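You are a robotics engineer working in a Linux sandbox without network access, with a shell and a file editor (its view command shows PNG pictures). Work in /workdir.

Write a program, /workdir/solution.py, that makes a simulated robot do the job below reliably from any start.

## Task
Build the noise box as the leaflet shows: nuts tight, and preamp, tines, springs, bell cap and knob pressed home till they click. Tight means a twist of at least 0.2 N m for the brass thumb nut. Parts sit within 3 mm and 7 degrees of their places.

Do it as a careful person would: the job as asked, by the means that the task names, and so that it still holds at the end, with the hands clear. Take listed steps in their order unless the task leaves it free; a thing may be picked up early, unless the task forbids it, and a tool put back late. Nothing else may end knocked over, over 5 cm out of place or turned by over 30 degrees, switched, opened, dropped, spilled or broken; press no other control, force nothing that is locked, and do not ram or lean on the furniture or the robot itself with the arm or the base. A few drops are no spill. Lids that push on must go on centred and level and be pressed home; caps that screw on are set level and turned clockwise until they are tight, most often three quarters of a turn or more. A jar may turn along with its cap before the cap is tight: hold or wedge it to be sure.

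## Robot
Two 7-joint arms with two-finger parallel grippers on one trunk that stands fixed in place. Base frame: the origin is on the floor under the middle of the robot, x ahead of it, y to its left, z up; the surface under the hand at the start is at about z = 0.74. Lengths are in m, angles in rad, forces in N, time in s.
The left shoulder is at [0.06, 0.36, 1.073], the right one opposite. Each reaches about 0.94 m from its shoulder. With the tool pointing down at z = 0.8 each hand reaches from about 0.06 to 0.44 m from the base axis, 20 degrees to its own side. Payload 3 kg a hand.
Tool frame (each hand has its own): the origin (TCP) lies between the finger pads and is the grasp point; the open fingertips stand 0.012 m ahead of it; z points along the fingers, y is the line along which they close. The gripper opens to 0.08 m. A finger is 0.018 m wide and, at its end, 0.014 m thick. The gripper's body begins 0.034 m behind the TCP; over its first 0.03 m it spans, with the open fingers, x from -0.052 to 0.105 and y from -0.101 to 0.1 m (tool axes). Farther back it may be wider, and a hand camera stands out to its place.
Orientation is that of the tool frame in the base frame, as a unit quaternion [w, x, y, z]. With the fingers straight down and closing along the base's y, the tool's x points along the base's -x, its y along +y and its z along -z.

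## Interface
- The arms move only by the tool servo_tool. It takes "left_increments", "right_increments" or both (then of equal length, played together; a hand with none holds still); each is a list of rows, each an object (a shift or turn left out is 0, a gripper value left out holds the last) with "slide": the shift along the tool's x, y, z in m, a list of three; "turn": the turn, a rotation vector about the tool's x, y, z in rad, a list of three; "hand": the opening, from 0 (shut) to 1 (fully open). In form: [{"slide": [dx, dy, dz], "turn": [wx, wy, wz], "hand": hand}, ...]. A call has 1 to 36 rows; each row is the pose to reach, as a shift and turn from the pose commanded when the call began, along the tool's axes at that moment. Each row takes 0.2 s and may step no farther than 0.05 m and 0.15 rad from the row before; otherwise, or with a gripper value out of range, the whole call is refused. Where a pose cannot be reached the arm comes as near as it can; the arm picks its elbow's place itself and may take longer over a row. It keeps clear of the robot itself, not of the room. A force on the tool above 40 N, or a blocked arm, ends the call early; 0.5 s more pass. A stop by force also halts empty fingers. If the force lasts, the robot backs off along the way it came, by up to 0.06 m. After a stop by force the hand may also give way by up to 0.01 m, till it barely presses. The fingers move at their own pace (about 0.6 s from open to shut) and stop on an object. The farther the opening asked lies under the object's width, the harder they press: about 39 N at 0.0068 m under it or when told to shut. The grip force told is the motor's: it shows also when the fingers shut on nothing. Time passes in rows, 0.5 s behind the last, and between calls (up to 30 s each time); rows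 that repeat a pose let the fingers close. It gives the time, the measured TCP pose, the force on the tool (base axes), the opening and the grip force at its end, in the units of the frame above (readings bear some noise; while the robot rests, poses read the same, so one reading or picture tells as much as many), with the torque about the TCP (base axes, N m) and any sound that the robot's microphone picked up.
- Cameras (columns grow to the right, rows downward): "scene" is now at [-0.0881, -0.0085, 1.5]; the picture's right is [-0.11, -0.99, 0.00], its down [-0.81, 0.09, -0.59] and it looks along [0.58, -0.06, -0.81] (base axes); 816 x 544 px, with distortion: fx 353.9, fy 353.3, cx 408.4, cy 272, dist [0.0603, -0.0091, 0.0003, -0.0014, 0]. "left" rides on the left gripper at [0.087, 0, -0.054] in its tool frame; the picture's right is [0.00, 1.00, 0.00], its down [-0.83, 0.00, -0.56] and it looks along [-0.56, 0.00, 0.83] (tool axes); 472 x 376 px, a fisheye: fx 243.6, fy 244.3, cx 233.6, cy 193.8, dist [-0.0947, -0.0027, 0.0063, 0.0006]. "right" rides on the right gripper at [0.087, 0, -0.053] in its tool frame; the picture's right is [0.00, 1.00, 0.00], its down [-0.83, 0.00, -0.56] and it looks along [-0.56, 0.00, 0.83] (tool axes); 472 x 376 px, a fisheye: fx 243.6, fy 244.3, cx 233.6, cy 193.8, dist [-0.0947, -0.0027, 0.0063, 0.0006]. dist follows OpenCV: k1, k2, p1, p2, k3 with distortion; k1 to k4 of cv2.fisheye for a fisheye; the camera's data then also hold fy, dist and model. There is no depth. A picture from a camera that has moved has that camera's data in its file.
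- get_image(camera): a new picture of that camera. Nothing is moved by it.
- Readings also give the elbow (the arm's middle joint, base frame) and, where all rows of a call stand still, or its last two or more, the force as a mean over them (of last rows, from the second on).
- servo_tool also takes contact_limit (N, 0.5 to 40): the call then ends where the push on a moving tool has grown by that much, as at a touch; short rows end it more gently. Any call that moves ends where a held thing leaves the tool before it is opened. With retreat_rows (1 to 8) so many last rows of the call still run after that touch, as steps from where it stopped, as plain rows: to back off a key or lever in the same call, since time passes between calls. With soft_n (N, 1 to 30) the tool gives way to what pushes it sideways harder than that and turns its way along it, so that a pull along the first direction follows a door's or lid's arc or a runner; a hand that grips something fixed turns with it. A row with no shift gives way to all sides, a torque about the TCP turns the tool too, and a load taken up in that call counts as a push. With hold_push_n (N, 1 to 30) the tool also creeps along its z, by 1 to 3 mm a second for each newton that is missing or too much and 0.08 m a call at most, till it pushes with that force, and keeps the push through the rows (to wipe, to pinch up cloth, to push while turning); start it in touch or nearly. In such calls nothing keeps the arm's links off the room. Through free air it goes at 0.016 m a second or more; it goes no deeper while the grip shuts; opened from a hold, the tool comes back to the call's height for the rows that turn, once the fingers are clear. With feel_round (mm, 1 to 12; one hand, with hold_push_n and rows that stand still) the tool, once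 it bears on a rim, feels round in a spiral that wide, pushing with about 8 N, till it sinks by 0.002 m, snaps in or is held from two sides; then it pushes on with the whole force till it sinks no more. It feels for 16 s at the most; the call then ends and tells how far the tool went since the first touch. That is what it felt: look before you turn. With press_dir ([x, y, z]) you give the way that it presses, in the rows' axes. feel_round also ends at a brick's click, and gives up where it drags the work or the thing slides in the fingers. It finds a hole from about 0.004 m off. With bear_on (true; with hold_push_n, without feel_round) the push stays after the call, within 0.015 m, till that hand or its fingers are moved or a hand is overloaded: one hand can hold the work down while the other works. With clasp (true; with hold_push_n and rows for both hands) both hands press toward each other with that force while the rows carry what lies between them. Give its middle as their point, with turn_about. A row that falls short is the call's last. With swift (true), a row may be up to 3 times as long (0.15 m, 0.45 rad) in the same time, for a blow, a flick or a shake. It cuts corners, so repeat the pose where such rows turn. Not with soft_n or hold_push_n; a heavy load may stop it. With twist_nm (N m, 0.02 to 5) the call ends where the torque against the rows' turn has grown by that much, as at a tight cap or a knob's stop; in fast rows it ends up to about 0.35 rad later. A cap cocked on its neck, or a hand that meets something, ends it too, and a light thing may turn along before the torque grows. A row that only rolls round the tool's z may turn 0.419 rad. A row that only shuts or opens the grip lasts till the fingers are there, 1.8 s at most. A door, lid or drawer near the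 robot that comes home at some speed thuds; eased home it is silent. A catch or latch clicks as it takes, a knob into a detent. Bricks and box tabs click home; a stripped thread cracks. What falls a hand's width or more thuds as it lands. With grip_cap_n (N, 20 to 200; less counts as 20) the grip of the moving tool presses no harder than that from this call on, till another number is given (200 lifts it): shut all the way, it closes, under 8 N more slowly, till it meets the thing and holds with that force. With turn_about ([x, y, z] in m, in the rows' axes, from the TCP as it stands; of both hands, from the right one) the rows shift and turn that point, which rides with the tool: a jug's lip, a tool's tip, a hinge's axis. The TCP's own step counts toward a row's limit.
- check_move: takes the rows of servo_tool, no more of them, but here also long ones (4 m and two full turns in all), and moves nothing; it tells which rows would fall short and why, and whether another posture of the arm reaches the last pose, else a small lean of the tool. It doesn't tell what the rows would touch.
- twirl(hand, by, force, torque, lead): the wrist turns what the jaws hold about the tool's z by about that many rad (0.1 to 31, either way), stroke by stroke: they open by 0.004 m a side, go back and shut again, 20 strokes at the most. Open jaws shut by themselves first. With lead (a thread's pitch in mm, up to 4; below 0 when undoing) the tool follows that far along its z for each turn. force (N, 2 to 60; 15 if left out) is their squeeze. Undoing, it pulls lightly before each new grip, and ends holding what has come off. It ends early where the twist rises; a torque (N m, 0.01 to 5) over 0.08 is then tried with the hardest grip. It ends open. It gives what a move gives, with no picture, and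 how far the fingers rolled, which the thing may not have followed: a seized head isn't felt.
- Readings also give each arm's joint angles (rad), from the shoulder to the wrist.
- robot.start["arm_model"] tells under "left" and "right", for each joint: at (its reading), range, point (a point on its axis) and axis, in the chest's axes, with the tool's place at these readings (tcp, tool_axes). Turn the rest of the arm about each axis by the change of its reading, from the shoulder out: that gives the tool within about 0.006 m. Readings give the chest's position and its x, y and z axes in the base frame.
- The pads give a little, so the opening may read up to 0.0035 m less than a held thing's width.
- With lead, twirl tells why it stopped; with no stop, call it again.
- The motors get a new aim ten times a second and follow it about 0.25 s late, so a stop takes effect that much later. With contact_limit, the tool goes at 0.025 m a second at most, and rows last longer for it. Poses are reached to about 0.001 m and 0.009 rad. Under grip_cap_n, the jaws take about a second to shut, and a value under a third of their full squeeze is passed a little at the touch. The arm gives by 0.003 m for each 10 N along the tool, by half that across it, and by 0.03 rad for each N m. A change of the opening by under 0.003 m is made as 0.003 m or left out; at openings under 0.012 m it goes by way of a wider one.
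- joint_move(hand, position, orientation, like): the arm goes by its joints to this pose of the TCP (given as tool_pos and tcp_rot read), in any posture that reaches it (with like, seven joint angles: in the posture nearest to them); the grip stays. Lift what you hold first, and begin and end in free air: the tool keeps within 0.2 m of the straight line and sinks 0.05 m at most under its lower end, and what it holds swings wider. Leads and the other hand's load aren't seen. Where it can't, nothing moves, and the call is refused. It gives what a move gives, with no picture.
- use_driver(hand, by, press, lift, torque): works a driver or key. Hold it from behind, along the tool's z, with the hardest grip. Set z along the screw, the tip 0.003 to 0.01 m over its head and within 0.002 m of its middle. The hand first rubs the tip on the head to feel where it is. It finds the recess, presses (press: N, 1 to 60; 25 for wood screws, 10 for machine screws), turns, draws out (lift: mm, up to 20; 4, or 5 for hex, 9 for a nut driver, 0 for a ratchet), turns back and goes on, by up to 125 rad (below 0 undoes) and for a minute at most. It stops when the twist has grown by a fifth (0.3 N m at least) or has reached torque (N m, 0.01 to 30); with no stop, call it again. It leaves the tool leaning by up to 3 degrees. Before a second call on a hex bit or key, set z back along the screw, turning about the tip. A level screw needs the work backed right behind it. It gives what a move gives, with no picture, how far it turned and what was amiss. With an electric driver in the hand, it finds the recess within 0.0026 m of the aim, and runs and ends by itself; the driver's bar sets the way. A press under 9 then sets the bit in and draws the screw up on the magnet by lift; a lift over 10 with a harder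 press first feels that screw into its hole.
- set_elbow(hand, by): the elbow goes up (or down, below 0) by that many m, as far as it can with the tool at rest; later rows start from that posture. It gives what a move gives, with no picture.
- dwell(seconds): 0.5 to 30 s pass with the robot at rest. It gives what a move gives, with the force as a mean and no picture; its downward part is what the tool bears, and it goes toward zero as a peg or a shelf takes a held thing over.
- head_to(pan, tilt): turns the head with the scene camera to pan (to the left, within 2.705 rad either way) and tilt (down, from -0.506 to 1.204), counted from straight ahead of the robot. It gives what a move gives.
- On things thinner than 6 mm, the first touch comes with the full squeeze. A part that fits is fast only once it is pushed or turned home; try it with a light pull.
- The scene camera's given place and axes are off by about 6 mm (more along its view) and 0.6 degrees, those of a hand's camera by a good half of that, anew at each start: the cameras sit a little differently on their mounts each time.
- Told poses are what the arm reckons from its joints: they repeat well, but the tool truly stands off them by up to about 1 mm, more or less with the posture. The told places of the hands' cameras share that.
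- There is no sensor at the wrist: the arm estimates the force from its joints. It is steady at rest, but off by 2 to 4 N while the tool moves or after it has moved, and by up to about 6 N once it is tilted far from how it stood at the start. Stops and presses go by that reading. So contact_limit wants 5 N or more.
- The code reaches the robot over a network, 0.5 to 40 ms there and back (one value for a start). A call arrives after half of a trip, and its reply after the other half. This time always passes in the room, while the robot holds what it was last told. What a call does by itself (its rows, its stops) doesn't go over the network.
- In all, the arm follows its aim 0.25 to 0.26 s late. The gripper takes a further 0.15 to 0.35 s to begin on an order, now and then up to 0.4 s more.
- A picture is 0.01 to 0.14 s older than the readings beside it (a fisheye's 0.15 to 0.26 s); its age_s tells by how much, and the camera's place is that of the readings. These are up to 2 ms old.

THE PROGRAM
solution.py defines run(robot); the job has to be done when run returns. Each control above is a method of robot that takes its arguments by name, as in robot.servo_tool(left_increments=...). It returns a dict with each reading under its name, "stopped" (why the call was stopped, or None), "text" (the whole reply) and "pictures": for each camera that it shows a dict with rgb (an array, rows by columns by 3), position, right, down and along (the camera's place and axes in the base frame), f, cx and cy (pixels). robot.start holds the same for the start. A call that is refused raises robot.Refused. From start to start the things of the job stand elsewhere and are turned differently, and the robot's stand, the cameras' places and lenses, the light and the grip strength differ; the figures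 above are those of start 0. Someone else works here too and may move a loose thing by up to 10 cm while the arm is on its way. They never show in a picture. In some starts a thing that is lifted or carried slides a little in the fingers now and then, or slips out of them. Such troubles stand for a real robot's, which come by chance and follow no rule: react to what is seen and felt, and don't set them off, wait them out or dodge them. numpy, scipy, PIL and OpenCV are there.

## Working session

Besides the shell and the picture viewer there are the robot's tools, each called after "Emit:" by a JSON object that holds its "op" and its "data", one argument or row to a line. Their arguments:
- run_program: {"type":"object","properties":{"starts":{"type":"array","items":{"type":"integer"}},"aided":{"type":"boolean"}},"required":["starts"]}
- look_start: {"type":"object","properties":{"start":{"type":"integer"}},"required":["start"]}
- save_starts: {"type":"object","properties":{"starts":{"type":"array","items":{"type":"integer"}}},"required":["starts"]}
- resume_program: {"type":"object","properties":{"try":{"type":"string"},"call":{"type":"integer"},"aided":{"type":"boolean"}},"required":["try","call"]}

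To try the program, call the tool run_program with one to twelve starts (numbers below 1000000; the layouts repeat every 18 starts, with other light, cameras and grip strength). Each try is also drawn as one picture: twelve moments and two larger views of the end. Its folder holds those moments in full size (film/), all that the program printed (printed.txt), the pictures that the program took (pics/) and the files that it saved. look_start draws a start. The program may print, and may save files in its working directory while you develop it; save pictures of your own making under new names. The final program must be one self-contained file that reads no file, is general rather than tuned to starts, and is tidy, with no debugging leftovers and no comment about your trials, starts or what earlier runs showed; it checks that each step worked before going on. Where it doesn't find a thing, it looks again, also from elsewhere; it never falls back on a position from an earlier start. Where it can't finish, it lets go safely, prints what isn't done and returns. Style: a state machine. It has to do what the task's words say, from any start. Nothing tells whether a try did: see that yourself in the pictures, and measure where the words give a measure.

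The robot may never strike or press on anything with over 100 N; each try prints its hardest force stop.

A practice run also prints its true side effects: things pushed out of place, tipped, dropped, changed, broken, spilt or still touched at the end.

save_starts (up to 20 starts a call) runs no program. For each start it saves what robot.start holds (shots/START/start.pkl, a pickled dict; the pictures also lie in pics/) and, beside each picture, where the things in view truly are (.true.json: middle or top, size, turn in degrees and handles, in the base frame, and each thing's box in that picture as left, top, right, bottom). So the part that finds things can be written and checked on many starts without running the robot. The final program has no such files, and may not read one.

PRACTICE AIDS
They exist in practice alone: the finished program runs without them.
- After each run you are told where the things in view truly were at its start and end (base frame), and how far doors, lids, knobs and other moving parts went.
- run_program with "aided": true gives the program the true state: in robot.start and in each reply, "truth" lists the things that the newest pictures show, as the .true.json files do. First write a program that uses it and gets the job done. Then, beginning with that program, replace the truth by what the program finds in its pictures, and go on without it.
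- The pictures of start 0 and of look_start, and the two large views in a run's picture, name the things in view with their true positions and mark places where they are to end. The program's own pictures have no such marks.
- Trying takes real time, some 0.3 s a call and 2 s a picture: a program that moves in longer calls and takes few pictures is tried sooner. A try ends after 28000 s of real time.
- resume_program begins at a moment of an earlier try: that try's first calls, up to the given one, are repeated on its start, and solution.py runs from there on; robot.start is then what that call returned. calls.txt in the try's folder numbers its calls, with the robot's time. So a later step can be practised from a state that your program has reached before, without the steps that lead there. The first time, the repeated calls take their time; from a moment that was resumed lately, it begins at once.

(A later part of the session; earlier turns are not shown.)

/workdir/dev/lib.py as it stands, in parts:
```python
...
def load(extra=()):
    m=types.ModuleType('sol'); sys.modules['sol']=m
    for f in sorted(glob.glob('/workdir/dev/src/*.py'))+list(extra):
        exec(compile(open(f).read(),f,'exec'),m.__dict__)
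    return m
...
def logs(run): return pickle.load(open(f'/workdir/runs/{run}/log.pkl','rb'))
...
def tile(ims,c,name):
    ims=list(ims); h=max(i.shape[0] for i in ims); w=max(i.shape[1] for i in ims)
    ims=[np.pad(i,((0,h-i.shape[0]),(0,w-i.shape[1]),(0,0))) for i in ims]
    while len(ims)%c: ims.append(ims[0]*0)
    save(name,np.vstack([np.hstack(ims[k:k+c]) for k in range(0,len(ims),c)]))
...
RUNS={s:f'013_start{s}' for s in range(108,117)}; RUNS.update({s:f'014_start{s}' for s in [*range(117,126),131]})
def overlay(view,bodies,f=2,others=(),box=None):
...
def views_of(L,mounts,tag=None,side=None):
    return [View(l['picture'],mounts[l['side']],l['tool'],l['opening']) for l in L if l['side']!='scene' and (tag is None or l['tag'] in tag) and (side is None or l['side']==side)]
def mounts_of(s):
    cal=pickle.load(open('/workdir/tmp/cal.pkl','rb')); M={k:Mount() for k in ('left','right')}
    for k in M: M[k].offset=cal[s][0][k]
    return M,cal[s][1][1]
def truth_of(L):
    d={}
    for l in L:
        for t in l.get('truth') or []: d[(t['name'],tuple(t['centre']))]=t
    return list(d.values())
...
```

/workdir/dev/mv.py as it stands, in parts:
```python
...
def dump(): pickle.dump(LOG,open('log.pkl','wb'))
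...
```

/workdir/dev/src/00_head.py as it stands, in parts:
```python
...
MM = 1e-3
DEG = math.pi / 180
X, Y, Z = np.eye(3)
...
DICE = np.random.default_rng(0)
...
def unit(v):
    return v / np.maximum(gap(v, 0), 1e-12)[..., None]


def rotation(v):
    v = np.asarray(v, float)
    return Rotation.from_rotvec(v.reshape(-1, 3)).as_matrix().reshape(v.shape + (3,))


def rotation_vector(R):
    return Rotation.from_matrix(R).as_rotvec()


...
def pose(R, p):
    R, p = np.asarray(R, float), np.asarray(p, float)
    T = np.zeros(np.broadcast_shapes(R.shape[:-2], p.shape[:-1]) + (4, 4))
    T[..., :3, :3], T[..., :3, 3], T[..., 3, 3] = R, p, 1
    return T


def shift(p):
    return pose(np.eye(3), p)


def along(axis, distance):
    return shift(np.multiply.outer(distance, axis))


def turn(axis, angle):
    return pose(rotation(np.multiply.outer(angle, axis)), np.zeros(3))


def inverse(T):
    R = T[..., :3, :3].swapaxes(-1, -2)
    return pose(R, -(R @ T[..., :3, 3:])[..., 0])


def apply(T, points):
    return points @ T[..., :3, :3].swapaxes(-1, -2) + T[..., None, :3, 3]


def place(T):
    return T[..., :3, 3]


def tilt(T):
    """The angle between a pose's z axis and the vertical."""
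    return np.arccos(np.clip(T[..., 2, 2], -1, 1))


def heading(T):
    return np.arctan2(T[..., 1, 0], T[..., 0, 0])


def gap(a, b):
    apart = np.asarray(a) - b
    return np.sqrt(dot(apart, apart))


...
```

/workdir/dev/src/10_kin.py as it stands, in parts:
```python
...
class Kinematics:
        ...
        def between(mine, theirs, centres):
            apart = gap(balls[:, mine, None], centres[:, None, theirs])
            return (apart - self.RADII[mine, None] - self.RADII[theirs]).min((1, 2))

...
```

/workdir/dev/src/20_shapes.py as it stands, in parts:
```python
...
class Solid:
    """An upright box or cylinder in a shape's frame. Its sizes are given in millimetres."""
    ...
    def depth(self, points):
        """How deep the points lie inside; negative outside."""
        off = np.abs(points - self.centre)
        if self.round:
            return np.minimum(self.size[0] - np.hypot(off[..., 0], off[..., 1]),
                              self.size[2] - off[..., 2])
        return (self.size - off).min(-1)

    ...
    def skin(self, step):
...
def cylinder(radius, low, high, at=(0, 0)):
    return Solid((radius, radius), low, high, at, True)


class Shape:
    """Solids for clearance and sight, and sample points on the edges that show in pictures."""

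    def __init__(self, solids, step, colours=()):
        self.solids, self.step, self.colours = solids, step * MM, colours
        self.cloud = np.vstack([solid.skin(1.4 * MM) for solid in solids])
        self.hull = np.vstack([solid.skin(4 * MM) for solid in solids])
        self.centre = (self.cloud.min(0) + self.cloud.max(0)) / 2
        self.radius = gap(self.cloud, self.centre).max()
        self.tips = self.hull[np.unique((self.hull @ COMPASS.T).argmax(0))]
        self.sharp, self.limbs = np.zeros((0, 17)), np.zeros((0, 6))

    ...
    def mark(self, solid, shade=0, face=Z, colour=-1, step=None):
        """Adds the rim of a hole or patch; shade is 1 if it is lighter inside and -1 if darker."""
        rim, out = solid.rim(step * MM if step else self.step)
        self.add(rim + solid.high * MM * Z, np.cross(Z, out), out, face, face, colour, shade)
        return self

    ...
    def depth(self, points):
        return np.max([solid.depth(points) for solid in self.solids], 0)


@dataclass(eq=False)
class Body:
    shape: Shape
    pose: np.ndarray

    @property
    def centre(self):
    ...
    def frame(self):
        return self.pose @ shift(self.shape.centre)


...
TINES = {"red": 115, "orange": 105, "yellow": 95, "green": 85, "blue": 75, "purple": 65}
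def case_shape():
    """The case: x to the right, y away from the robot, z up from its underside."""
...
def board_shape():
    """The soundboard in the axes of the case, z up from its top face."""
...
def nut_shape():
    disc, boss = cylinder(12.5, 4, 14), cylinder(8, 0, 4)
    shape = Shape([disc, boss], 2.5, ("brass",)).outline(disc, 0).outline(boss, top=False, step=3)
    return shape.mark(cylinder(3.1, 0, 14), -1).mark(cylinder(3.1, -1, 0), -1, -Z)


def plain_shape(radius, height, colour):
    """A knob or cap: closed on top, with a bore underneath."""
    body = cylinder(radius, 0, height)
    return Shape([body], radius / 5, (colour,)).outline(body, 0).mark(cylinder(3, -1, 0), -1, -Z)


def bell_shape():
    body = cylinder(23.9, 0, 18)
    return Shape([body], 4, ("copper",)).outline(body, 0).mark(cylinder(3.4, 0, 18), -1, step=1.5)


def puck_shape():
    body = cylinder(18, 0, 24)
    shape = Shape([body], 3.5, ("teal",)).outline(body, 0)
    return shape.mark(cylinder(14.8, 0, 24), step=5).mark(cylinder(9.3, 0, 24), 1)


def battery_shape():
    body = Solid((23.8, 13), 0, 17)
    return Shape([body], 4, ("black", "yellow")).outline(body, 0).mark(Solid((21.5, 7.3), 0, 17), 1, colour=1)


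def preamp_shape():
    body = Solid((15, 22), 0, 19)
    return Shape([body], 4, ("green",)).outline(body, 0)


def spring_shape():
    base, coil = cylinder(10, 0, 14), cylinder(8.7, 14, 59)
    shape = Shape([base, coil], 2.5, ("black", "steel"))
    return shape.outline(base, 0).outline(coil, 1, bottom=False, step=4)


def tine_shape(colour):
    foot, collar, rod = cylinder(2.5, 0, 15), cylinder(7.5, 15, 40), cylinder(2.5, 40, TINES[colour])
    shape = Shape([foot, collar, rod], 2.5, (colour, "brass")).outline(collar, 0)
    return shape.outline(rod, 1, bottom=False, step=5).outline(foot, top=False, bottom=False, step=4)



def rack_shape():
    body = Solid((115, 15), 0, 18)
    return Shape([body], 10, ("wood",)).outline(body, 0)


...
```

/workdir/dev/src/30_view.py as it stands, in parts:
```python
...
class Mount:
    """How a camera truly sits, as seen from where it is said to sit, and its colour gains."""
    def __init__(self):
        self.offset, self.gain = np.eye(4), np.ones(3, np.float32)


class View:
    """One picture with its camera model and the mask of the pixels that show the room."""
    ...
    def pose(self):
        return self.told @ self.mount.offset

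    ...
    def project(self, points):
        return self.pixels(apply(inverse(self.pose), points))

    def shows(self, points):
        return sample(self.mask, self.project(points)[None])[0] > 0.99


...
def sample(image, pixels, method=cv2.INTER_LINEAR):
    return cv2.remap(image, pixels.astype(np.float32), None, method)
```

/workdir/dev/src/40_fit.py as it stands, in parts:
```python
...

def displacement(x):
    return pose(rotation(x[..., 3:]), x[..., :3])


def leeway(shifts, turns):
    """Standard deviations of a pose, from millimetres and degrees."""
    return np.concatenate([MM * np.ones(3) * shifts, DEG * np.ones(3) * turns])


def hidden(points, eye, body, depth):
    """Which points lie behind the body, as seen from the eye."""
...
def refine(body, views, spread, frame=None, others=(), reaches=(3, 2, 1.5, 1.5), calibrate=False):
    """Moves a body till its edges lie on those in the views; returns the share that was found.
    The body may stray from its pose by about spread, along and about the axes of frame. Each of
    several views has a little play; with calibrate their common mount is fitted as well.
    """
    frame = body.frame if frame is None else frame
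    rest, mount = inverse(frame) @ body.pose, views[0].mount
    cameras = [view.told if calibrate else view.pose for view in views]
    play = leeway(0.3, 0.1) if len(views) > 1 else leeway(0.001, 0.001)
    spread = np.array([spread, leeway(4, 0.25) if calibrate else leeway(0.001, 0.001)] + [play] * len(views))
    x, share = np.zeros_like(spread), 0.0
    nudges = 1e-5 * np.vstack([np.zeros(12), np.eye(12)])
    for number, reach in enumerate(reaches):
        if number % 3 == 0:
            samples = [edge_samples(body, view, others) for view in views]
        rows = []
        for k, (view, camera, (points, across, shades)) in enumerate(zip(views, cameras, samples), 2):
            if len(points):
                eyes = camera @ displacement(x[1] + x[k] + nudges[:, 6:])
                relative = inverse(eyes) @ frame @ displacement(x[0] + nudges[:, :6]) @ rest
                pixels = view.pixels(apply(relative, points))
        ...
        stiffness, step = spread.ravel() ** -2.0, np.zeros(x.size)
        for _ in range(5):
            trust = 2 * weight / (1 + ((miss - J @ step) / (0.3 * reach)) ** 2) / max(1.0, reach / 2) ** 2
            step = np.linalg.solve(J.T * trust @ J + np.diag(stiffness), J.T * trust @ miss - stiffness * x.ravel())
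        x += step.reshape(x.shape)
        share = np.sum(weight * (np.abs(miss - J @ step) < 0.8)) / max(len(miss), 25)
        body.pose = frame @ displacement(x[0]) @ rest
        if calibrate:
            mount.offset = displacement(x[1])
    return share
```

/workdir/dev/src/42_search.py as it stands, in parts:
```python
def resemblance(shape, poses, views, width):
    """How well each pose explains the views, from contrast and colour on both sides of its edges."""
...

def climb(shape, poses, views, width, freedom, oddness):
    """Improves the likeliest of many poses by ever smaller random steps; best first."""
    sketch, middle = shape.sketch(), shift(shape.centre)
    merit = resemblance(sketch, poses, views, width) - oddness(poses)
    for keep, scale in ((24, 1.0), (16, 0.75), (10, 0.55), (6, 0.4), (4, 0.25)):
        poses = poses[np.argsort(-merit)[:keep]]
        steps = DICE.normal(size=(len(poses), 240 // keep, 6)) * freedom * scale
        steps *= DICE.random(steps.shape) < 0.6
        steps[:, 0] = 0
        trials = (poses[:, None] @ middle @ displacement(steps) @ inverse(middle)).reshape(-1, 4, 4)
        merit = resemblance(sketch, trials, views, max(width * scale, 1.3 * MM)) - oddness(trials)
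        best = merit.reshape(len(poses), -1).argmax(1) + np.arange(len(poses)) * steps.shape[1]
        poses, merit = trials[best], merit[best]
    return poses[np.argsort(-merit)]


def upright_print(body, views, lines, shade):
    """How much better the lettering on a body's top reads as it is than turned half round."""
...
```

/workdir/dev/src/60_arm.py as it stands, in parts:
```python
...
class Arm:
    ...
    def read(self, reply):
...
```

```bash
cd /workdir/dev && cp -r src ../tmp/src_old && python3 - <<'E'
import re
def sub(f,a,b):
    t=open(f).read(); assert a in t,(f,a); open(f,'w').write(t.replace(a,b))
sub('src/20_shapes.py','''@dataclass(eq=False)
class Body:
    shape: Shape
    pose: np.ndarray
''','''@dataclass(eq=False)
class Body:
    shape: Shape
    pose: np.ndarray
    kind: object = None
''')
t=open('src/20_shapes.py').read()
t=t[:t.index('\n\ndef rack_shape')]+'''
def mat_shape():
    body = Solid((400, 160), -9, 0)
    return Shape([body], 25, ("mat",), coarse=True).outline(body, 0, bottom=False)


def leaflet_shape():
    """The sheet, y up along it from its foot and z out of its face, with its darkest drawing."""
    sheet = Solid((212, 152), -3, 0, (0, 152))
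    shape = Shape([sheet, Solid((212, 4), 0, 12, (0, 0))], 16, ("paper", "wood"), coarse=True)
    return shape.outline(sheet, 0, bottom=False).mark(Solid((60, 34), -1, 0, (100, 47)), -1, colour=1, step=9)
'''
open('src/20_shapes.py','w').write(t)
sub('src/20_shapes.py','''    def __init__(self, solids, step, colours=()):
        self.solids, self.step, self.colours = solids, step * MM, colours
        self.cloud = np.vstack([solid.skin(1.4 * MM) for solid in solids])
        self.hull = np.vstack([solid.skin(4 * MM) for solid in solids])
''','''    def __init__(self, solids, step, colours=(), coarse=False):
        self.solids, self.step, self.colours = solids, step * MM, colours
        self.hull = np.vstack([solid.skin(4 * MM) for solid in solids])
        self.cloud = self.hull if coarse else np.vstack([solid.skin(1.4 * MM) for solid in solids])
''')
# warm start of the mount
sub('src/30_view.py','''        self.offset, self.gain = np.eye(4), np.ones(3, np.float32)
''','''        self.offset, self.gain = np.zeros(6), np.ones(3, np.float32)
''')
sub('src/30_view.py','return self.told @ self.mount.offset','return self.told @ displacement(self.mount.offset)')
sub('src/40_fit.py','''def displacement(x):
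    return pose(rotation(x[..., 3:]), x[..., :3])


''','')
sub('src/00_head.py','''def inverse(T):''','''def displacement(x):
    return pose(rotation(x[..., 3:]), x[..., :3])


def inverse(T):''')
sub('src/40_fit.py','''    x, share = np.zeros_like(spread), 0.0
''','''    x, share = np.zeros_like(spread), 0.0
    x[1] = calibrate * mount.offset
''')
sub('src/40_fit.py','mount.offset = displacement(x[1])','mount.offset = x[1].copy()')
sub('src/42_search.py','''def climb(shape, poses, views, width, freedom, oddness):
    """Improves the likeliest of many poses by ever smaller random steps; best first."""
    sketch, middle = shape.sketch(), shift(shape.centre)
''','''def climb(shape, poses, views, width, freedom, middle, oddness=lambda poses: 0.0):
    """Improves the likeliest of many poses by ever smaller random steps about middle; best first."""
    sketch = shape.sketch()
''')
sub('lib.py',"for k in M: M[k].offset=cal[s][0][k]","for k in M: T=cal[s][0][k]; M[k].offset=np.r_[T[:3,3],rotation_vector(T[:3,:3])] if T.ndim==2 else T")
E
cat > src/50_terrain.py <<'E'

# -------------------------------------------------------------------------------------- terrain

TABLE, MAT_THICKNESS = 0.74, 9 * MM


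class Terrain:
    """A height map of the bench and of the bodies on it, widened by margins on demand."""

    CELL, COARSE, CORNER, SIZE = 2 * MM, 4, np.array([-0.1, -1.0]), (640, 920)

    def __init__(self, height):
        self.height, self.widened = height, {0: height}

    @classmethod
    def bench(cls, mat, explored):
        """The table round the mat, with room for all that is not yet explored, and walls."""
        ahead, left = (cls.CORNER[k] + (np.arange(cls.SIZE[k]) + 0.5) * cls.CELL - mat[k, 3] for k in (0, 1))
        x, y = (ahead[:, None] * mat[0, k] + left * mat[1, k] for k in (0, 1))
        height = mat[2, 3] - MAT_THICKNESS * ((np.abs(x) > 0.4) | (np.abs(y) > 0.16))
        if not explored:
            height += (np.abs(x) < 0.6) * np.maximum(0.13 * (y > -0.2), np.minimum(2.2 * (y - 0.2), 0.28))
        return cls((height + 2.0 * ((x > 0.62) | (y > 0.5))).astype(np.float32))

    def plus(self, clouds):
        height = self.height.copy()
        for cloud in clouds:
            cloud = cloud[np.argsort(cloud[:, 2])]
            cell = self.cells(cloud)
            height[cell] = np.maximum(height[cell], cloud[:, 2])
        return Terrain(height)

    def cells(self, points, step=1):
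        return tuple(np.clip(((points[..., k] - self.CORNER[k]) / self.CELL).astype(int), 0, self.SIZE[k] - 1) // step
                     for k in (0, 1))

    def above(self, points, margin):
        """Heights of the points over the highest thing within margin millimetres of each."""
        step = self.COARSE if margin > 12 else 1
        if margin not in self.widened:
            height = self.height.reshape(self.SIZE[0] // step, step, -1, step).max((1, 3))
            reach = round(margin * MM / self.CELL / step)
            disc = np.hypot(*(np.indices((2 * reach + 1,) * 2) - reach)) < reach + 0.45
            self.widened[margin] = cv2.dilate(height, disc.astype(np.uint8))
        return points[..., 2] - self.widened[margin][self.cells(points, step)]

    def in_sight(self, eyes, target, start):
        """Whether nothing stands between each eye and the target, from start away from it."""
        steps = np.arange(start, start + 0.14, 3 * MM)
        rays = target + unit(eyes - target)[:, None] * steps[:, None]
        return self.above(rays, 4).min(1) > 0

    def crowding(self, tools, closed, opened):
        """How hemmed in the hand is at each pose as its fingers move; infinite where it collides."""
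        cost = np.where(tools[:, 2, 2] < -0.5, 0.0, np.inf)
        fingers = np.vstack([solid.skin(4.6 * MM) for solid in finger_solids(closed, opened)])
        for points, limits in ((fingers, ((2, 2, np.inf), (4, 3, 0.4), (6, 3.5, 0.25), (10, 3.5, 0.1))),
                               (PALM_POINTS, ((4, 4, np.inf), (8, 7, 0.5), (12, 12, 0.25), (24, 12, 0.1)))):
            free = np.flatnonzero(cost < np.inf)
            for batch in np.array_split(free, 1 + len(free) // 100):
                placed = apply(tools[batch], points)
                for margin, height, penalty in limits:
                    near = self.above(placed, margin).min(1, initial=1) < height * MM
                    cost[batch[near]] += penalty
        return cost


def finger_solids(closed, opened):
    """The room that the fingers take as they move between two openings, in the tool frame."""
    solids = []
    for half, inset, thickness, low, high in ((9, 0, 14, -8, 12), (10, 3, 21, -20, -13), (10, 3, 27, -32, -21)):
        near, far = closed / 2 / MM + inset, opened / 2 / MM + thickness
        solids += [Solid((half, (far - near) / 2), low, high, (0, side * (far + near) / 2)) for side in (-1, 1)]
    return solids


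PALM = [Solid((22, 101), -44, -34), Solid((32, 101), -100, -46), Solid((14, 21), -80, -47, (-38, 0)),
        Solid((19, 14), -80, -56, (49, 0)), Solid((21, 24), -90, -45, (89, 0)), cylinder(52, -150, -100)]
PALM_POINTS = np.vstack([solid.skin(step * MM) for solid, step in zip(PALM, (8, 12, 8, 10, 9, 20))])
HAND_HULL = np.vstack([solid.skin(24 * MM) for solid in (
    Solid((32, 101), -100, -34), Solid((81, 24), -90, -45, (29, 0)), Solid((9, 48), -20, 12))])
E
cat > src/52_kinds.py <<'E'


# ---------------------------------------------------------------------------------------- parts

@dataclass
class Hold:
    """Where the pads may press, in millimetres: across a width and between two heights."""

    width: float
    low: float
    high: float
    yaws: tuple = (0,)
    offset: float = 0.0


@dataclass(eq=False)
class Kind:
    """A kind of thing: its shape, how to spot it, how it tends to lie and how to hold it.

    Its sign is a patch of the paints that is size wide and lies that high on its axis. It leans by
    up to lean degrees, and is stable up to tipping degrees. Standing, it is raised over the ground
    within a range. Its twin is a pose that looks alike.
    """

    name: str
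    shape: Shape
    paints: tuple
    height: float
    size: float
    holds: tuple = ()
    count: int = 1
    lean: float = 50.0
    tipping: float = 28.0
    raised: tuple = (0, 0)
    round: bool = True
    tumbles: bool = True
    twin: np.ndarray = None
    lettering: tuple = None


def mirrored(axis, height=0.0):
    return along(Z, height * MM) @ turn(axis, math.pi) @ along(Z, -height * MM)


CASE = Kind("case", case_shape(), ("walnut",), 25, 150, lean=0, round=False, tumbles=False, twin=mirrored(Z))
BOARD = Kind("soundboard", board_shape(), ("wood", "walnut"), 0, 130, (Hold(18, 2, 18, (0, 180), 10),),
             lean=12, tipping=3, raised=(0, 9), round=False, tumbles=False, twin=mirrored(Z))
BELL = Kind("bell", bell_shape(), ("copper",), 12, 44, (Hold(47.8, 0, 16),), lean=35)
PREAMP = Kind("preamp", preamp_shape(), ("green",), 12, 36, (Hold(44, 0, 19, (0, 180)), Hold(30, 0, 19, (90, 270))),
              round=False, twin=mirrored(Z),
              lettering=([("PRE", -9, 8.8, 1.6, 8.4), ("AMP", -10, 10, -8.3, -1.6)], 1))
PUCK = Kind("microphone puck", puck_shape(), ("teal",), 14, 44, (Hold(36, 0, 23),))
BATTERY = Kind("battery", battery_shape(), ("black", "yellow"), 12, 44, (Hold(26, 0, 17, (0, 180)),),
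               round=False, twin=mirrored(Z),
               lettering=([("Ionbury", -18.5, 6, -3.3, 3.2), ("9 V", 8.5, 18.6, -1.8, 3.2)], -1))
TINE = [Kind(f"{colour} tine", tine_shape(colour), (colour,), 28, 16, (Hold(5, length - 24, length),),
             lean=0, tipping=-1, raised=(3, 3)) for colour, length in TINES.items()]
NUT = Kind("thumb nut", nut_shape(), ("brass",), 9, 24, (Hold(25, 4, 14),), 4, lean=65, twin=mirrored(X, 9))
KNOB = Kind("knob", plain_shape(12, 17, "black"), ("black",), 10, 24, (Hold(24, 0, 15),), twin=mirrored(X, 8.5))
SPRING = Kind("spring", spring_shape(), ("black",), 7, 19, (Hold(17.4, 30, 59),), 3, lean=0, tipping=3)
CAP = Kind("bell cap", plain_shape(8, 14, "white"), ("white",), 8, 16, (Hold(16, 0, 12),), twin=mirrored(X, 7))
LOOSE = [BOARD, BELL, PREAMP, PUCK, BATTERY, *TINE, NUT, KNOB, SPRING, CAP]
MAT, LEAFLET = mat_shape(), leaflet_shape()
E
cat > src/55_survey.py <<'E'


# ---------------------------------------------------------------------------------------- world

SURE, PLAUSIBLE = 1.6, 1.15


class Chart:
    """Views laid onto the table round a frame, to spot things by their colours."""

    CELL = 2.5 * MM

    def __init__(self, views, frame, x, y, ground=None):
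        across, away = np.meshgrid(np.arange(*x, self.CELL), np.arange(*y, self.CELL))
        self.points, self.views, self.sheets = apply(frame, np.dstack([across, away, 0 * away])), views, {}
        if ground is not None:
            self.points[..., 2] -= ground.above(self.points, 0)

    def lay(self, height):
        """Each view with its pixels and their weights, at that height over the chart."""
        if height not in self.sheets:
            points, self.sheets[height] = self.points + height * Z, []
            for view in self.views:
                pixels, eye = view.project(points).astype(np.float32), place(view.pose)
                weight = sample(view.mask, pixels) * (eye[2] - points[..., 2]) ** 5 / gap(points, eye) ** 7
                self.sheets[height].append((view, pixels, weight.astype(np.float32)))
        return self.sheets[height]

    def likeness(self, paint, height, known=()):
        """A paint's likeness, averaged over the views, leaving out the known bodies."""
        total, weights = 0.0, 1e-3
        for view, pixels, weight in self.lay(height):
            match = likeness(view.image, paint)
            for body in known:
                tips = body.shape.tips - body.shape.centre
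                outline = view.project(apply(body.frame, tips + 2.5 * MM * unit(tips)))
                cv2.fillConvexPoly(match, cv2.convexHull(outline.round().astype(np.int32)), 0)
            total, weights = total + weight * sample(match, pixels), weights + weight
        return total / weights

    def spot(self, kind, known, count):
        """Where a kind's sign shows most strongly."""
        height, strength = (30 if kind.height > 20 else 10) * MM, 1.0
        for paint in kind.paints:
            match = self.likeness(paint, height, known)
            narrow, wide = (cv2.GaussianBlur(match, (0, 0), part * kind.size * MM / self.CELL) for part in (0.28, 0.8))
            strength = strength * np.maximum(narrow - wide, 0) ** (1 / len(kind.paints))
        seeds = []
        while len(seeds) < count and strength.max() > 0.03:
            peak = self.points[np.unravel_index(strength.argmax(), strength.shape)]
            seeds.append(peak + height * Z)
            strength[gap(self.points, peak) < kind.size * MM] = 0
        return seeds

    def mat(self):
        """The pose of the mat, x to the right and y away, or None if too little of it shows."""
        blue = cv2.morphologyEx((self.likeness("mat", 0.0) > 0.4).astype(np.uint8), cv2.MORPH_OPEN, np.ones((7, 7)))
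        _, labels, stats, _ = cv2.connectedComponentsWithStats(blue)
        patches = 1 + np.flatnonzero(stats[1:, cv2.CC_STAT_AREA] * self.CELL ** 2 > 0.01)
        points = self.points[np.isin(labels, patches)]
        if len(points) * self.CELL ** 2 < 0.08:
            return None
        middle, (length, width), angle = cv2.minAreaRect(points[:, :2].astype(np.float32))
        angle = (angle + 90 * (width > length)) % 180 - 180
        return shift([*middle, points[0, 2]]) @ turn(Z, angle * DEG) if max(length, width) > 0.7 else None


def best_views(point, views, bodies, count=3):
    """The views that show a point from nearby and with nothing in between."""
    clear = [view for view in views if view.shows(point[None])[0]
             and not any(hidden(point[None], place(view.pose), body, 0)[0] for body in bodies)]
    return sorted(clear, key=lambda view: gap(place(view.pose), point))[:count]


class Finder:
    """Finds how a thing of some kind lies on the ground."""

    def __init__(self, kind, ground, views, others=()):
        self.kind, self.shape, self.ground, self.views, self.others = kind, kind.shape, ground, views, others

    def footing(self, poses):
        """How high each pose floats over where it would rest, and whether the ground is flat there."""
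        tips = apply(poses, self.shape.tips)
        clearance = self.ground.above(tips, 0)
        low, high = MM * np.multiply.outer(self.kind.raised, tilt(poses) < 45 * DEG)
        lowest = clearance.min(-1)
        flat = np.ptp(tips[..., 2] - self.ground.above(tips, 4), axis=-1) + np.ptp(tips[..., 2] - clearance, axis=-1)
        return lowest - np.clip(lowest, low, high), (flat < 2 * MM) & (high == low)

    def oddness(self, poses):
        afloat, flat = self.footing(poses)
        slant = np.abs((tilt(poses) + math.pi / 4) % (math.pi / 2) - math.pi / 4) * flat
        return (0.4 * np.clip((np.abs(afloat) - MM) / (8 * MM), 0, 1) + 0.3 * np.minimum(slant / (15 * DEG), 1)
                + 0.1 * (tilt(poses) > 125 * DEG))

    def guesses(self, seed, scatter, count=1000):
        """Random poses on the ground with the sign near the seed: level, leaning or tumbled."""
        way = DICE.integers(0, 9 if self.kind.tumbles else 4, count) // 2
        lean = np.select([way == 0, way == 1, way == 4], [0, self.kind.lean * DEG * DICE.random(count), math.pi],
                         math.pi / 2 + DICE.normal(0, 8 * DEG, count))
        first, second = DICE.uniform(0, math.tau, (2, count))
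        second = np.where(way > 1, second - second % (math.pi / 2), second)
        poses = shift(seed + DICE.normal(0, scatter, (count, 3))) @ turn(Z, first) @ turn(X, lean) @ turn(Z, second)
        poses = poses @ along(Z, -self.kind.height * MM)
        return along(Z, -self.footing(poses)[0]) @ poses

    def locate(self, seed, hints=()):
        """The likeliest body with its sign near the seed, and how convincing it is."""
        width = 2.0 * MM + 0.05 * self.shape.radius
        spin = width / self.shape.radius / DEG
        sway = min(spin, self.kind.lean + 90 * self.kind.tumbles)
        freedom = leeway([width / MM, width / MM, min(width / MM, 2.5)], [sway, sway, spin]) * 0.8
        poses = climb(self.shape, self.guesses(seed, 1.2 * width), self.views, width, freedom,
                      shift(self.shape.centre), self.oddness)
        poses = np.array([*poses[:2], *hints])
        if self.kind.twin is not None:
            poses = np.concatenate([poses, poses @ self.kind.twin])
        bodies = [Body(self.shape, guess, self.kind) for guess in poses]
        merits = [self.judge(body) for body in bodies]
        body = bodies[np.argmax(merits)]
        if self.kind.lettering and upright_print(body, self.views, *self.kind.lettering) < 0:
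            body.pose = body.pose @ self.kind.twin
        return body, max(merits)

    def judge(self, body):
        """Fits a body closely, level if it seems to stand so, and tells how convincing it is."""
        share = refine(body, self.views, leeway(3, 5), others=self.others)
        flat = self.footing(body.pose)[1]
        if tilt(body.pose) < (20 if flat else 5) * DEG and self.kind is not BOARD:
            level = shift(body.centre) @ turn(Z, heading(body.pose)) @ shift(-self.shape.centre)
            body.pose = along(Z, -self.footing(level)[0]) @ level
            share = refine(body, self.views, leeway([3, 3, 0.4], [0.1, 0.1, 5]), others=self.others)
        poses = body.pose[None]
        return share + (resemblance(self.shape.sketch(), poses, self.views, 1.5 * MM) - self.oddness(poses))[0]


class World:
    """What is known of the bench and of the things on it."""

    def __init__(self, mat):
        self.mat, self.bench = mat, Terrain.bench(mat, explored=False)
        self.case = self.leaflet = None
        self.clutter, self.loose, self.fitted = [], [], []

    @property
    def assembly(self):
        return [body for body in [self.case, *self.fitted] if body is not None]

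    @property
    def bodies(self):
        return self.assembly + self.loose

    def ground(self):
        """What loose things may lie on."""
        return self.bench.plus(apply(body.pose, body.shape.cloud) for body in self.assembly)

    def terrain(self, without=None):
        """All that is in the way."""
        bodies = [body for body in [self.leaflet, *self.bodies] if body not in (None, without)]
        return self.bench.plus([apply(body.pose, body.shape.cloud) for body in bodies] + self.clutter)

    def chart(self, views, ground=None):
        return Chart(views, self.mat, (-0.58, 0.58), (-0.188, 0.29), ground)

    def find_case(self, views):
        """The case as some views show it, or None."""
        flat = Terrain.bench(self.mat, explored=True)
        for seed in self.chart(views).spot(CASE, [], 2):
            body, merit = Finder(CASE, flat, best_views(seed, views, [], 1)).locate(seed)
            if merit > 0.8:
                return body
        return None

    def explore(self, views):
        """Measures the mat, the leaflet, the loose things and the rack and battens."""
        mat = Body(MAT, along(Z, self.case.pose[2, 3] - self.mat[2, 3]) @ self.mat)
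        refine(mat, views, leeway([30, 30, 0.1], [0.02, 0.02, 4]), others=[self.case],
               reaches=(24, 16, 12, 8, 6, 4, 3, 2, 1.5))
        self.mat, self.bench = mat.pose, Terrain.bench(mat.pose, explored=True)
        self.find_leaflet(views)
        self.find(LOOSE, views, self.bench, [self.case])
        chart = Chart(views, self.mat, (-0.395, 0.395), (-0.155, 0.155))
        wood = (chart.likeness("wood", 12 * MM, self.bodies) > 0.3).astype(np.uint8)
        points = chart.points[cv2.morphologyEx(wood, cv2.MORPH_OPEN, np.ones((2, 2))) > 0]
        self.clutter.append(points + 18 * MM * Z)

    def find_leaflet(self, views):
        lean, count = turn(X, 60 * DEG), 1500
        feet = DICE.uniform([-0.12, 0.2, -MAT_THICKNESS], [0.12, 0.38, -MAT_THICKNESS], (count, 3))
        poses = self.mat @ shift(feet) @ turn(Z, DICE.uniform(-25, 25, count) * DEG) @ lean
        views = best_views(apply(self.mat, 0.22 * Y[None])[0], views, [], 4)
        best = climb(LEAFLET, poses, views, 9 * MM, leeway([14, 8, 0], [0, 0, 2.5]), inverse(lean))[0]
        self.leaflet = Body(LEAFLET, best)
        return resemblance(LEAFLET, best[None], views, 3 * MM)[0]

    def missing(self, kind):
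        return kind.count - sum(body.kind is kind for body in self.bodies)

    def find(self, kinds, views, ground, ignored):
        """Adds the missing things of some kinds that the views show, apart from ignored bodies."""
        chart, doubtful = self.chart(views, ground), []

        def accept(body):
            if self.missing(body.kind) and not any(overlap(body, other) for other in self.loose + ignored):
                self.loose.append(body)

        for kind in kinds:
            known = [self.leaflet, *self.loose, *ignored]
            for seed in chart.spot(kind, known, self.missing(kind) + 5):
                near = best_views(seed, views, self.bodies)
                if near and self.missing(kind):
                    body, merit = Finder(kind, ground, near, self.bodies).locate(seed)
                    body.merit = merit
                    if merit > SURE:
                        accept(body)
                    elif merit > PLAUSIBLE:
                        doubtful.append((merit, body))
        for _, body in sorted(doubtful, key=lambda pair: -pair[0]):
            accept(body)


def overlap(body, other):
    return max(b.shape.depth(apply(inverse(b.pose), apply(a.pose, a.shape.hull))).max()
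               for a, b in ((body, other), (other, body))) > 2.4 * MM or gap(body.centre, other.centre) < 12 * MM


def calibrate(case, views, spread):
    """Fits a camera's mount together with the case, taking in one view after the other."""
    for count in range(2, len(views)):
        refine(case, views[:count], spread, reaches=(9, 6, 4), calibrate=True)
    return refine(case, views, spread, reaches=(7, 5, 4, 3, 2, 1.5), calibrate=True)
E
cat > t_surv.py <<'E'
from lib import *
import time
SS=[int(a) for a in sys.argv[1:]] or RUNS
for s in SS:
    L=logs(RUNS[s]); M0,C=mounts_of(s); T=truth_of(L); t0=time.time()
    sv=View(L[-1]['picture'],Mount()); mat=Chart([sv],shift([0,0,.749]),(0.1,1.0),(-0.9,0.7)).mat()
    if mat is None: print(s,'no mat'); continue
    W=World(mat); M={k:Mount() for k in M0}; V=[]; txt=''
    for side in M:
        v=views_of(L,M,('survey',),side); c=W.find_case(v)
        if c is None: print(s,'no case'); continue
        txt+=' c%s'%((place(c.pose)-place(C))*1e3).round(0); c.pose=shift([*c.pose[:2,3],0.749 if W.case is None else W.case.pose[2,3]])@turn(Z,heading(c.pose))
        cv=views_of(L,M,('calib',),side); q=calibrate(c,best_views(c.centre,v,[],1)+cv,leeway([10,10,2 if W.case is None else .2],[.1,.1,3])); W.case=c
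        txt+=' %.2f %s dm%s'%(q,((place(c.pose)-place(C))*1e3).round(1),((M[side].offset-M0[side].offset)[:3]*1e3).round(1)); V+=v+cv[:1]
    W.explore(V); r=lambda T:'%s %.1f'%((place(inverse(C)@T)*1e3).round(0)[:2],heading(inverse(C)@T)/DEG)
    print(s,'%.0fs'%(time.time()-t0),txt,'mat0',r(mat),'mat',r(W.mat),'leaf',r(W.leaflet.pose)); line=[]
    for kind in LOOSE:
        txt='MISSING'*W.missing(kind)
        for b in W.loose:
            if b.kind is not kind: continue
            tt=[t for t in T if kind.name.split()[-1] in t['name'] and (kind.name.split()[-1]!='tine' or kind.name==t['name']) and kind is not CAP]
            txt+=' %.1f'%b.merit
            if tt:
                t=min(tt,key=lambda t:gap(t['centre'],b.centre)); e=gap(t['centre'],b.centre)*1e3; a=tilt(b.pose)/DEG-t['tilt']
                if e>4 or abs(a)>6: txt+='(!%.0fmm %.0f/%.0f)'%(e,tilt(b.pose)/DEG,t['tilt'])
                if kind.lettering and abs((heading(b.pose)/DEG-t['yaw']+180)%360-180)>8: txt+='(yaw %.0f/%.0f)'%(heading(b.pose)/DEG,t['yaw'])
            elif tilt(b.pose)>8*DEG: txt+='(t%.0f)'%(tilt(b.pose)/DEG)
        line.append(kind.name.split()[-1][:4].replace('tine','t')+txt)
    print('    ','|'.join(line),flush=True)
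    pickle.dump(dict(mat=W.mat,case=W.case.pose,leaflet=W.leaflet.pose,clutter=W.clutter,loose=[(b.kind.name,b.pose) for b in W.loose]),open(f'../tmp/world{s}.pkl','wb'))
E
export OMP_NUM_THREADS=1 OPENBLAS_NUM_THREADS=1; (python3 t_surv.py 108 109 > ../tmp/o1 2>&1 &  python3 t_surv.py 112 119 > ../tmp/o2 2>&1; wait); cat ../tmp/o1 ../tmp/o2
```

```text
108 30s  c[-5. -0. -1.] 0.80 [-1.4 -0.1  0.4] dm[-0.2  0.1  0. ] c[ -2. -12.  -0.] 0.76 [0.  0.  0.3] dm[-0.3  0.1 -0.3] mat0 [ -2. -48.] -0.5 mat [ -1. -46.] -0.5 leaf [-13. 215.] 0.4
     soun 2.0|bell 1.9|prea 1.9|puckMISSING|batt 1.5|t 1.8|t 2.0|t 1.6|t 1.9|t 1.5|t 1.8|nut 1.8 1.6 1.5(!4mm 15/0) 1.4(!4mm 36/0)|knob 1.8|spri 1.7 1.6 1.5|cap 2.1(t28)
109 24s  c[ 3.  4. -2.] 0.80 [-0.   0.5 -1.7] dm[ 0.2  0.1 -0.1] c[ 0.  2. -1.] 0.77 [-0.2 -0.1 -1.5] dm[ 0.2 -0.9  1.2] mat0 [-11. -39.] -0.1 mat [ -1. -56.] 1.2 leaf [ 20. 201.] -1.2
     soun 2.2|bell 1.8|prea 2.0|puck 1.7|batt 1.8|t 1.7|t 2.0|t 1.7|t 1.8|t 1.5|t 1.8|nutMISSING 2.0 1.5(!1mm 31/0) 1.3(!3mm 20/52)|knob 1.9(t91)|spriMISSINGMISSING 1.2|cap 1.9
112 26s  c[ 7. -3. -1.] 0.74 [ 0.4  0.4 -1.2] dm[-0.1  0.1 -0.2] c[10. -3. -1.] 0.76 [-0.  -0.3 -1.1] dm[-0.4 -0.5  0.9] mat0 [ -8. -45.] -1.0 mat [ -1. -57.] 1.8 leaf [ 39. 195.] 5.0
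     soun 2.2|bell 1.6|prea 1.9|puck 1.4|batt 1.7|t 1.8|t 1.9|t 1.5|t 1.6|t 1.4|t 1.7|nut 1.9 2.1 1.8 2.2|knob 1.7|spriMISSING 1.6 1.2(!587mm 89/0)|cap 1.5(t18)
119 32s  c[-2.  4.  1.] 0.80 [-0.4 -0.9 -2.8] dm[ 0.4 -0.2  0.3] c[2. 2. 0.] 0.79 [-0.3  0.1 -2.4] dm[-0.1 -0.8  2.1] mat0 [  5. -53.] -1.1 mat [  2. -58.] -4.7 leaf [ 25. 220.] 9.3
     soun 1.2(!48mm 1/0)|bell 1.9|prea 1.9|puck 1.4(!7mm 0/18)|batt 2.0|t 1.9|t 1.6|t 1.8|t 1.8|t 1.7|t 1.9|nut 2.0 1.9 2.3 1.3(!9mm 93/49)|knob 1.8|spriMISSING 1.6 1.5|cap 1.4(t29)
```

```bash
cd /workdir/dev && python3 - <<'E'
def sub(f,a,b):
    t=open(f).read(); assert a in t,(f,a); open(f,'w').write(t.replace(a,b))
sub('src/55_survey.py','''        mat = Body(MAT, along(Z, self.case.pose[2, 3] - self.mat[2, 3]) @ self.mat)
        refine(mat, views, leeway([30, 30, 0.1], [0.02, 0.02, 4]), others=[self.case],
               reaches=(24, 16, 12, 8, 6, 4, 3, 2, 1.5))
''','''        level = along(Z, self.case.pose[2, 3] - self.mat[2, 3]) @ self.mat
        seen = Chart(views, level, (-0.5, 0.5), (-0.24, 0.24)).mat()
        mat = Body(MAT, level if seen is None else seen)
        refine(mat, views, leeway([5, 5, 0.1], [0.02, 0.02, 1]), others=[self.case], reaches=(4, 3, 2, 1.5))
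''')
sub('src/55_survey.py','''def calibrate(case, views, spread):
    """Fits a camera's mount together with the case, taking in one view after the other."""
    for count in range(2, len(views)):
        refine(case, views[:count], spread, reaches=(9, 6, 4), calibrate=True)
    return refine(case, views, spread, reaches=(7, 5, 4, 3, 2, 1.5), calibrate=True)
''','''def calibrate(case, views, play):
    """Fits a camera's mount together with the case, taking in one view after the other."""
    for count in range(2, len(views)):
        refine(case, views[:count], leeway([10, 10, 0.1], [0.02, 0.02, 3]), reaches=(9, 6, 4), calibrate=True)
    return refine(case, views, leeway([5, 5, play], [0.02, 0.02, 2]), reaches=(7, 5, 4, 3, 2, 1.5), calibrate=True)
''')
sub('t_surv.py',"leeway([10,10,2 if W.case is None else .2],[.1,.1,3])",".5 if W.case is None else .1")
sub('t_surv.py',"pickle.dump(dict(","pickle.dump(dict(mounts={k:m.offset for k,m in M.items()},")
E
cat >> lib.py <<'E'
KIND={k.name:k for k in LOOSE}
def world_of(s):
    d=pickle.load(open(f'/workdir/tmp/world{s}.pkl','rb')); W=World(d['mat']); W.bench=Terrain.bench(d['mat'],True); W.case=Body(CASE.shape,d['case'],CASE); W.leaflet=Body(LEAFLET,d['leaflet'])
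    W.clutter=d['clutter']; W.loose=[Body(KIND[n].shape,T,KIND[n]) for n,T in d['loose']]; M={k:Mount() for k in ('left','right')}
    for k in M: M[k].offset=d['mounts'][k]
    return W,M
E
cat > t_dbg.py <<'E'
from lib import *
ims=[]
for a in sys.argv[1:]:
    s,n=a.split(':'); s=int(s); L=logs(RUNS[s]); W,M=world_of(s); V=views_of(L,M,('survey',))+[views_of(L,M,('calib',),k)[0] for k in M]; kind=[k for k in LOOSE if n in k.name][0]
    W.loose=[b for b in W.loose if LOOSE.index(b.kind)<LOOSE.index(kind)]; ch=W.chart(V,W.bench); txt=[]; row=[]
    for seed in ch.spot(kind,[W.leaflet,W.case,*W.loose],kind.count+3):
        near=best_views(seed,V,W.bodies)
        if not near: txt.append('noview'); continue
        F=Finder(kind,W.bench,near,W.bodies); b,m=F.locate(seed); txt.append('%s %.2f odd %.2f t%.0f'%((apply(inverse(W.mat),seed[None])[0,:2]*1e3).round(0),m,F.oddness(b.pose[None])[0],tilt(b.pose)/DEG))
        f=3 if b.shape.radius<.05 else 0.6; row.append(np.vstack([overlay(v,[b],f,box=(b.centre,70)) for v in (near+near)[:2]]))
    print(a,' | '.join(txt)); ims+=(row+[row[0]*0]*7)[:min(7,kind.count+3)]
tile(ims,10,'a.png')
E
export OMP_NUM_THREADS=1 OPENBLAS_NUM_THREADS=1; (python3 t_surv.py 108 109 > ../tmp/o1 2>&1 &  python3 t_surv.py 112 119 > ../tmp/o2 2>&1; wait); cat ../tmp/o1 ../tmp/o2; python3 t_dbg.py 108:puck 109:spring 112:spring 119:sound 109:nut
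```

```text
108 36s  c[-5. -0. -1.] 0.80 [-1.4 -0.1  0.3] dm[-0.2  0.1  0.2] c[ -2. -12.  -0.] 0.76 [-0.1  0.   0.3] dm[-0.2  0.3 -0.2] mat0 [ -2. -48.] -0.5 mat [ -1. -46.] -0.4 leaf [-14. 216.] -0.0
     soun 2.0|bell 1.9|prea 1.9|puck 1.8|batt 1.5|t 1.8|t 2.0|t 1.6|t 1.9|t 1.5|t 1.8|nut 1.6(!4mm 15/0) 1.9 1.6 1.6(!2mm 35/0)|knob 1.8|spri 1.7 1.5 1.5|cap 2.0(t24)
109 25s  c[ 3.  4. -2.] 0.81 [ 0.1  0.6 -1.4] dm[ 0.3  0.2 -0.4] c[ 0.  2. -1.] 0.77 [-0.2 -0.1 -1.3] dm[ 0.1 -0.8  1.1] mat0 [-11. -39.] -0.1 mat [ -1. -45.] -0.7 leaf [ 21. 241.] 9.9
     soun 2.2|bell 1.8|prea 2.0|puck 1.7|batt 1.8|t 1.7|t 2.0|t 1.7|t 1.8|t 1.5|t 1.8|nut 1.8 2.0 1.6 1.4(!6mm 147/0)|knob 1.9(t91)|spriMISSING 1.6 1.6|cap 1.9
112 33s  c[ 7. -3. -1.] 0.74 [ 0.4  0.5 -1.3] dm[-0.1  0.1 -0.1] c[10. -3. -1.] 0.76 [-0.  -0.3 -1.3] dm[-0.4 -0.6  1. ] mat0 [ -8. -45.] -1.0 mat [ -0. -45.] -0.6 leaf [ 39. 195.] 4.5
     soun 2.2|bell 1.6|prea 1.9|puck 1.6|batt 1.7|t 1.8|t 1.9|t 1.5|t 1.6|t 1.4|t 1.7|nut 1.9 2.2 1.8 2.2|knob 1.7|spri 1.6 1.6 1.6|cap 1.5(t23)
119 31s  c[-2.  4.  1.] 0.80 [-0.6 -0.5 -1.3] dm[ 0.6  0.4 -1.1] c[2. 2. 0.] 0.79 [-0.3  0.  -1.3] dm[ 0.  -0.6  1.1] mat0 [  5. -53.] -1.1 mat [  0. -45.] -0.8 leaf [ 26. 220.] 9.9
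     soun 1.2(!37mm 0/0)|bell 1.9|prea 1.9|puck 1.8|batt 2.0|t 1.9|t 1.6|t 1.8|t 1.6|t 1.7|t 1.8|nut 1.9 1.9 1.7 2.3|knob 1.8|spri 1.7 1.7 1.5|cap 1.2(t89)
108:puck [-313. -135.] 1.84 odd 0.00 t0 | [-150. -123.] 0.20 odd 0.17 t91 | [-163.  -80.] 0.21 odd 0.02 t91 | [-190.  -45.] 0.19 odd 0.00 t0
109:spring [438. 159.] 1.17 odd 0.19 t86 | [308.  37.] 1.62 odd 0.00 t0 | [395. 117.] 0.94 odd 0.01 t95 | [238.  37.] 1.59 odd 0.00 t0 | [453. 147.] 0.97 odd 0.00 t0 | [365.  94.] 0.65 odd 0.00 t0
112:spring [ 315. -170.] 1.59 odd 0.11 t92 | [238.  37.] 1.53 odd 0.00 t0 | [293.  32.] 1.59 odd 0.00 t0 | [153. 110.] 1.17 odd 0.03 t89 | [368. 135.] 0.66 odd 0.00 t0 | [360.  92.] 0.69 odd 0.00 t0
119:sound [-368.   90.] 1.15 odd 0.00 t2 | [-238.   95.] 1.18 odd 0.00 t1 | [257. 107.] 0.60 odd 0.10 t20
109:nut [165. 169.] 1.84 odd 0.12 t22 | [-387. -121.] 1.81 odd 0.00 t0 | [-72. 204.] 2.04 odd 0.00 t0 | [ 578. -148.] 0.58 odd 0.00 t0 | [ 578. -108.] 0.66 odd 0.00 t0 | [-257. -171.] 1.56 odd 0.00 t48 | [ 578. -188.] 0.77 odd 0.05 t88
```

View /workdir/tmp/a.png

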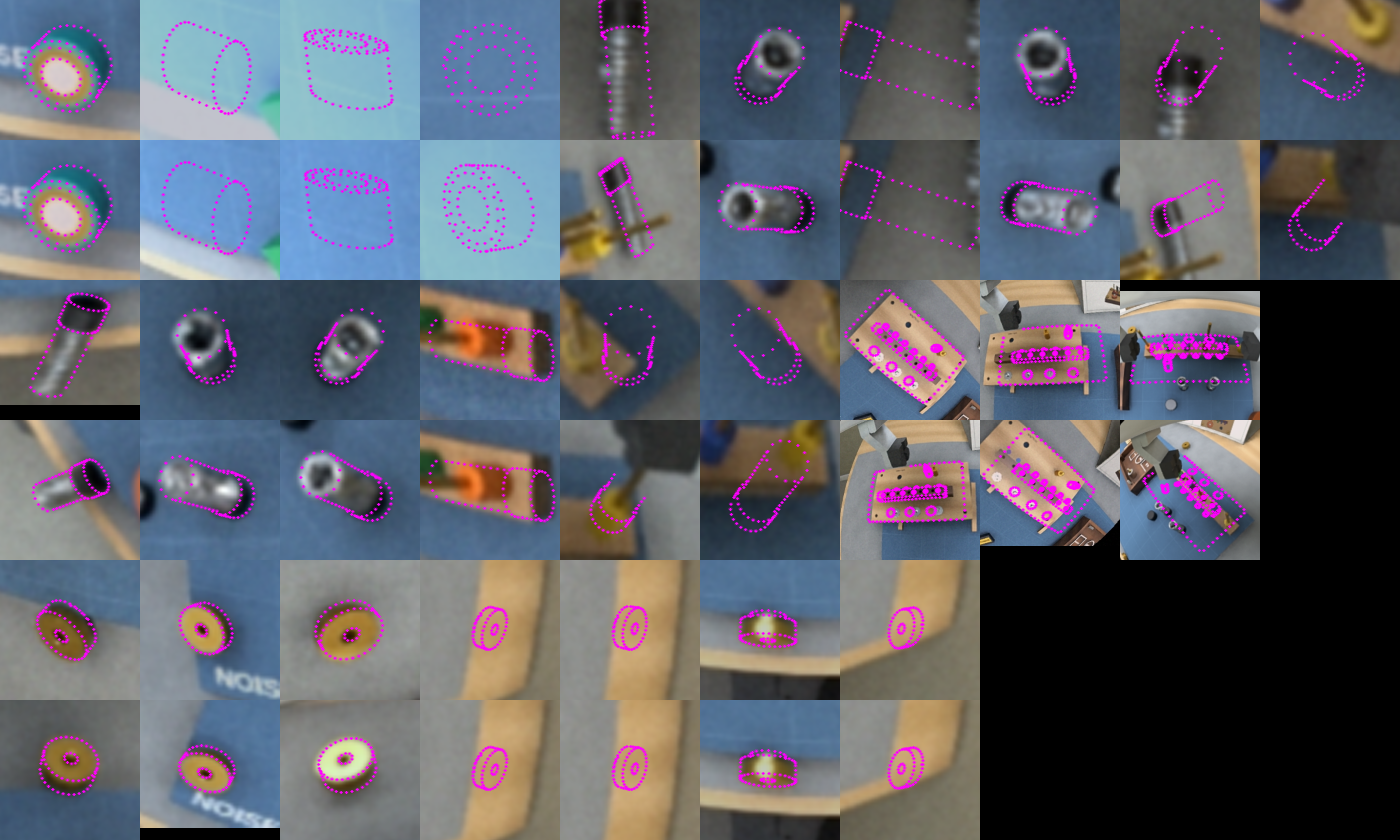

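```bash
cd /workdir/dev && cat > t_zoom.py <<'E'
from lib import *
ims=[]
for s in (108,109,112,119):
    L=logs(RUNS[s]); W,M=world_of(s); V=views_of(L,M)
    for kind in (CAP,KNOB):
        b=[b for b in W.loose if b.kind is kind][0]; near=best_views(b.centre,V,W.bodies,5)
        ims+=[overlay(v,[],7 if kind is CAP else 5,box=(b.centre,70)) for v in (near*5)[:5]]
tile(ims,10,'a.png')
E
python3 t_zoom.py
```

```text
Traceback (most recent call last):
  File "/workdir/dev/t_zoom.py", line 8, in <module>
    tile(ims,10,'a.png')
    ~~~~^^^^^^^^^^^^^^^^
  File "/workdir/dev/lib.py", line 14, in tile
    ims=list(ims); h=max(i.shape[0] for i in ims); w=max(i.shape[1] for i in ims)
                     ~~~^^^^^^^^^^^^^^^^^^^^^^^^^
ValueError: max() iterable argument is empty
```

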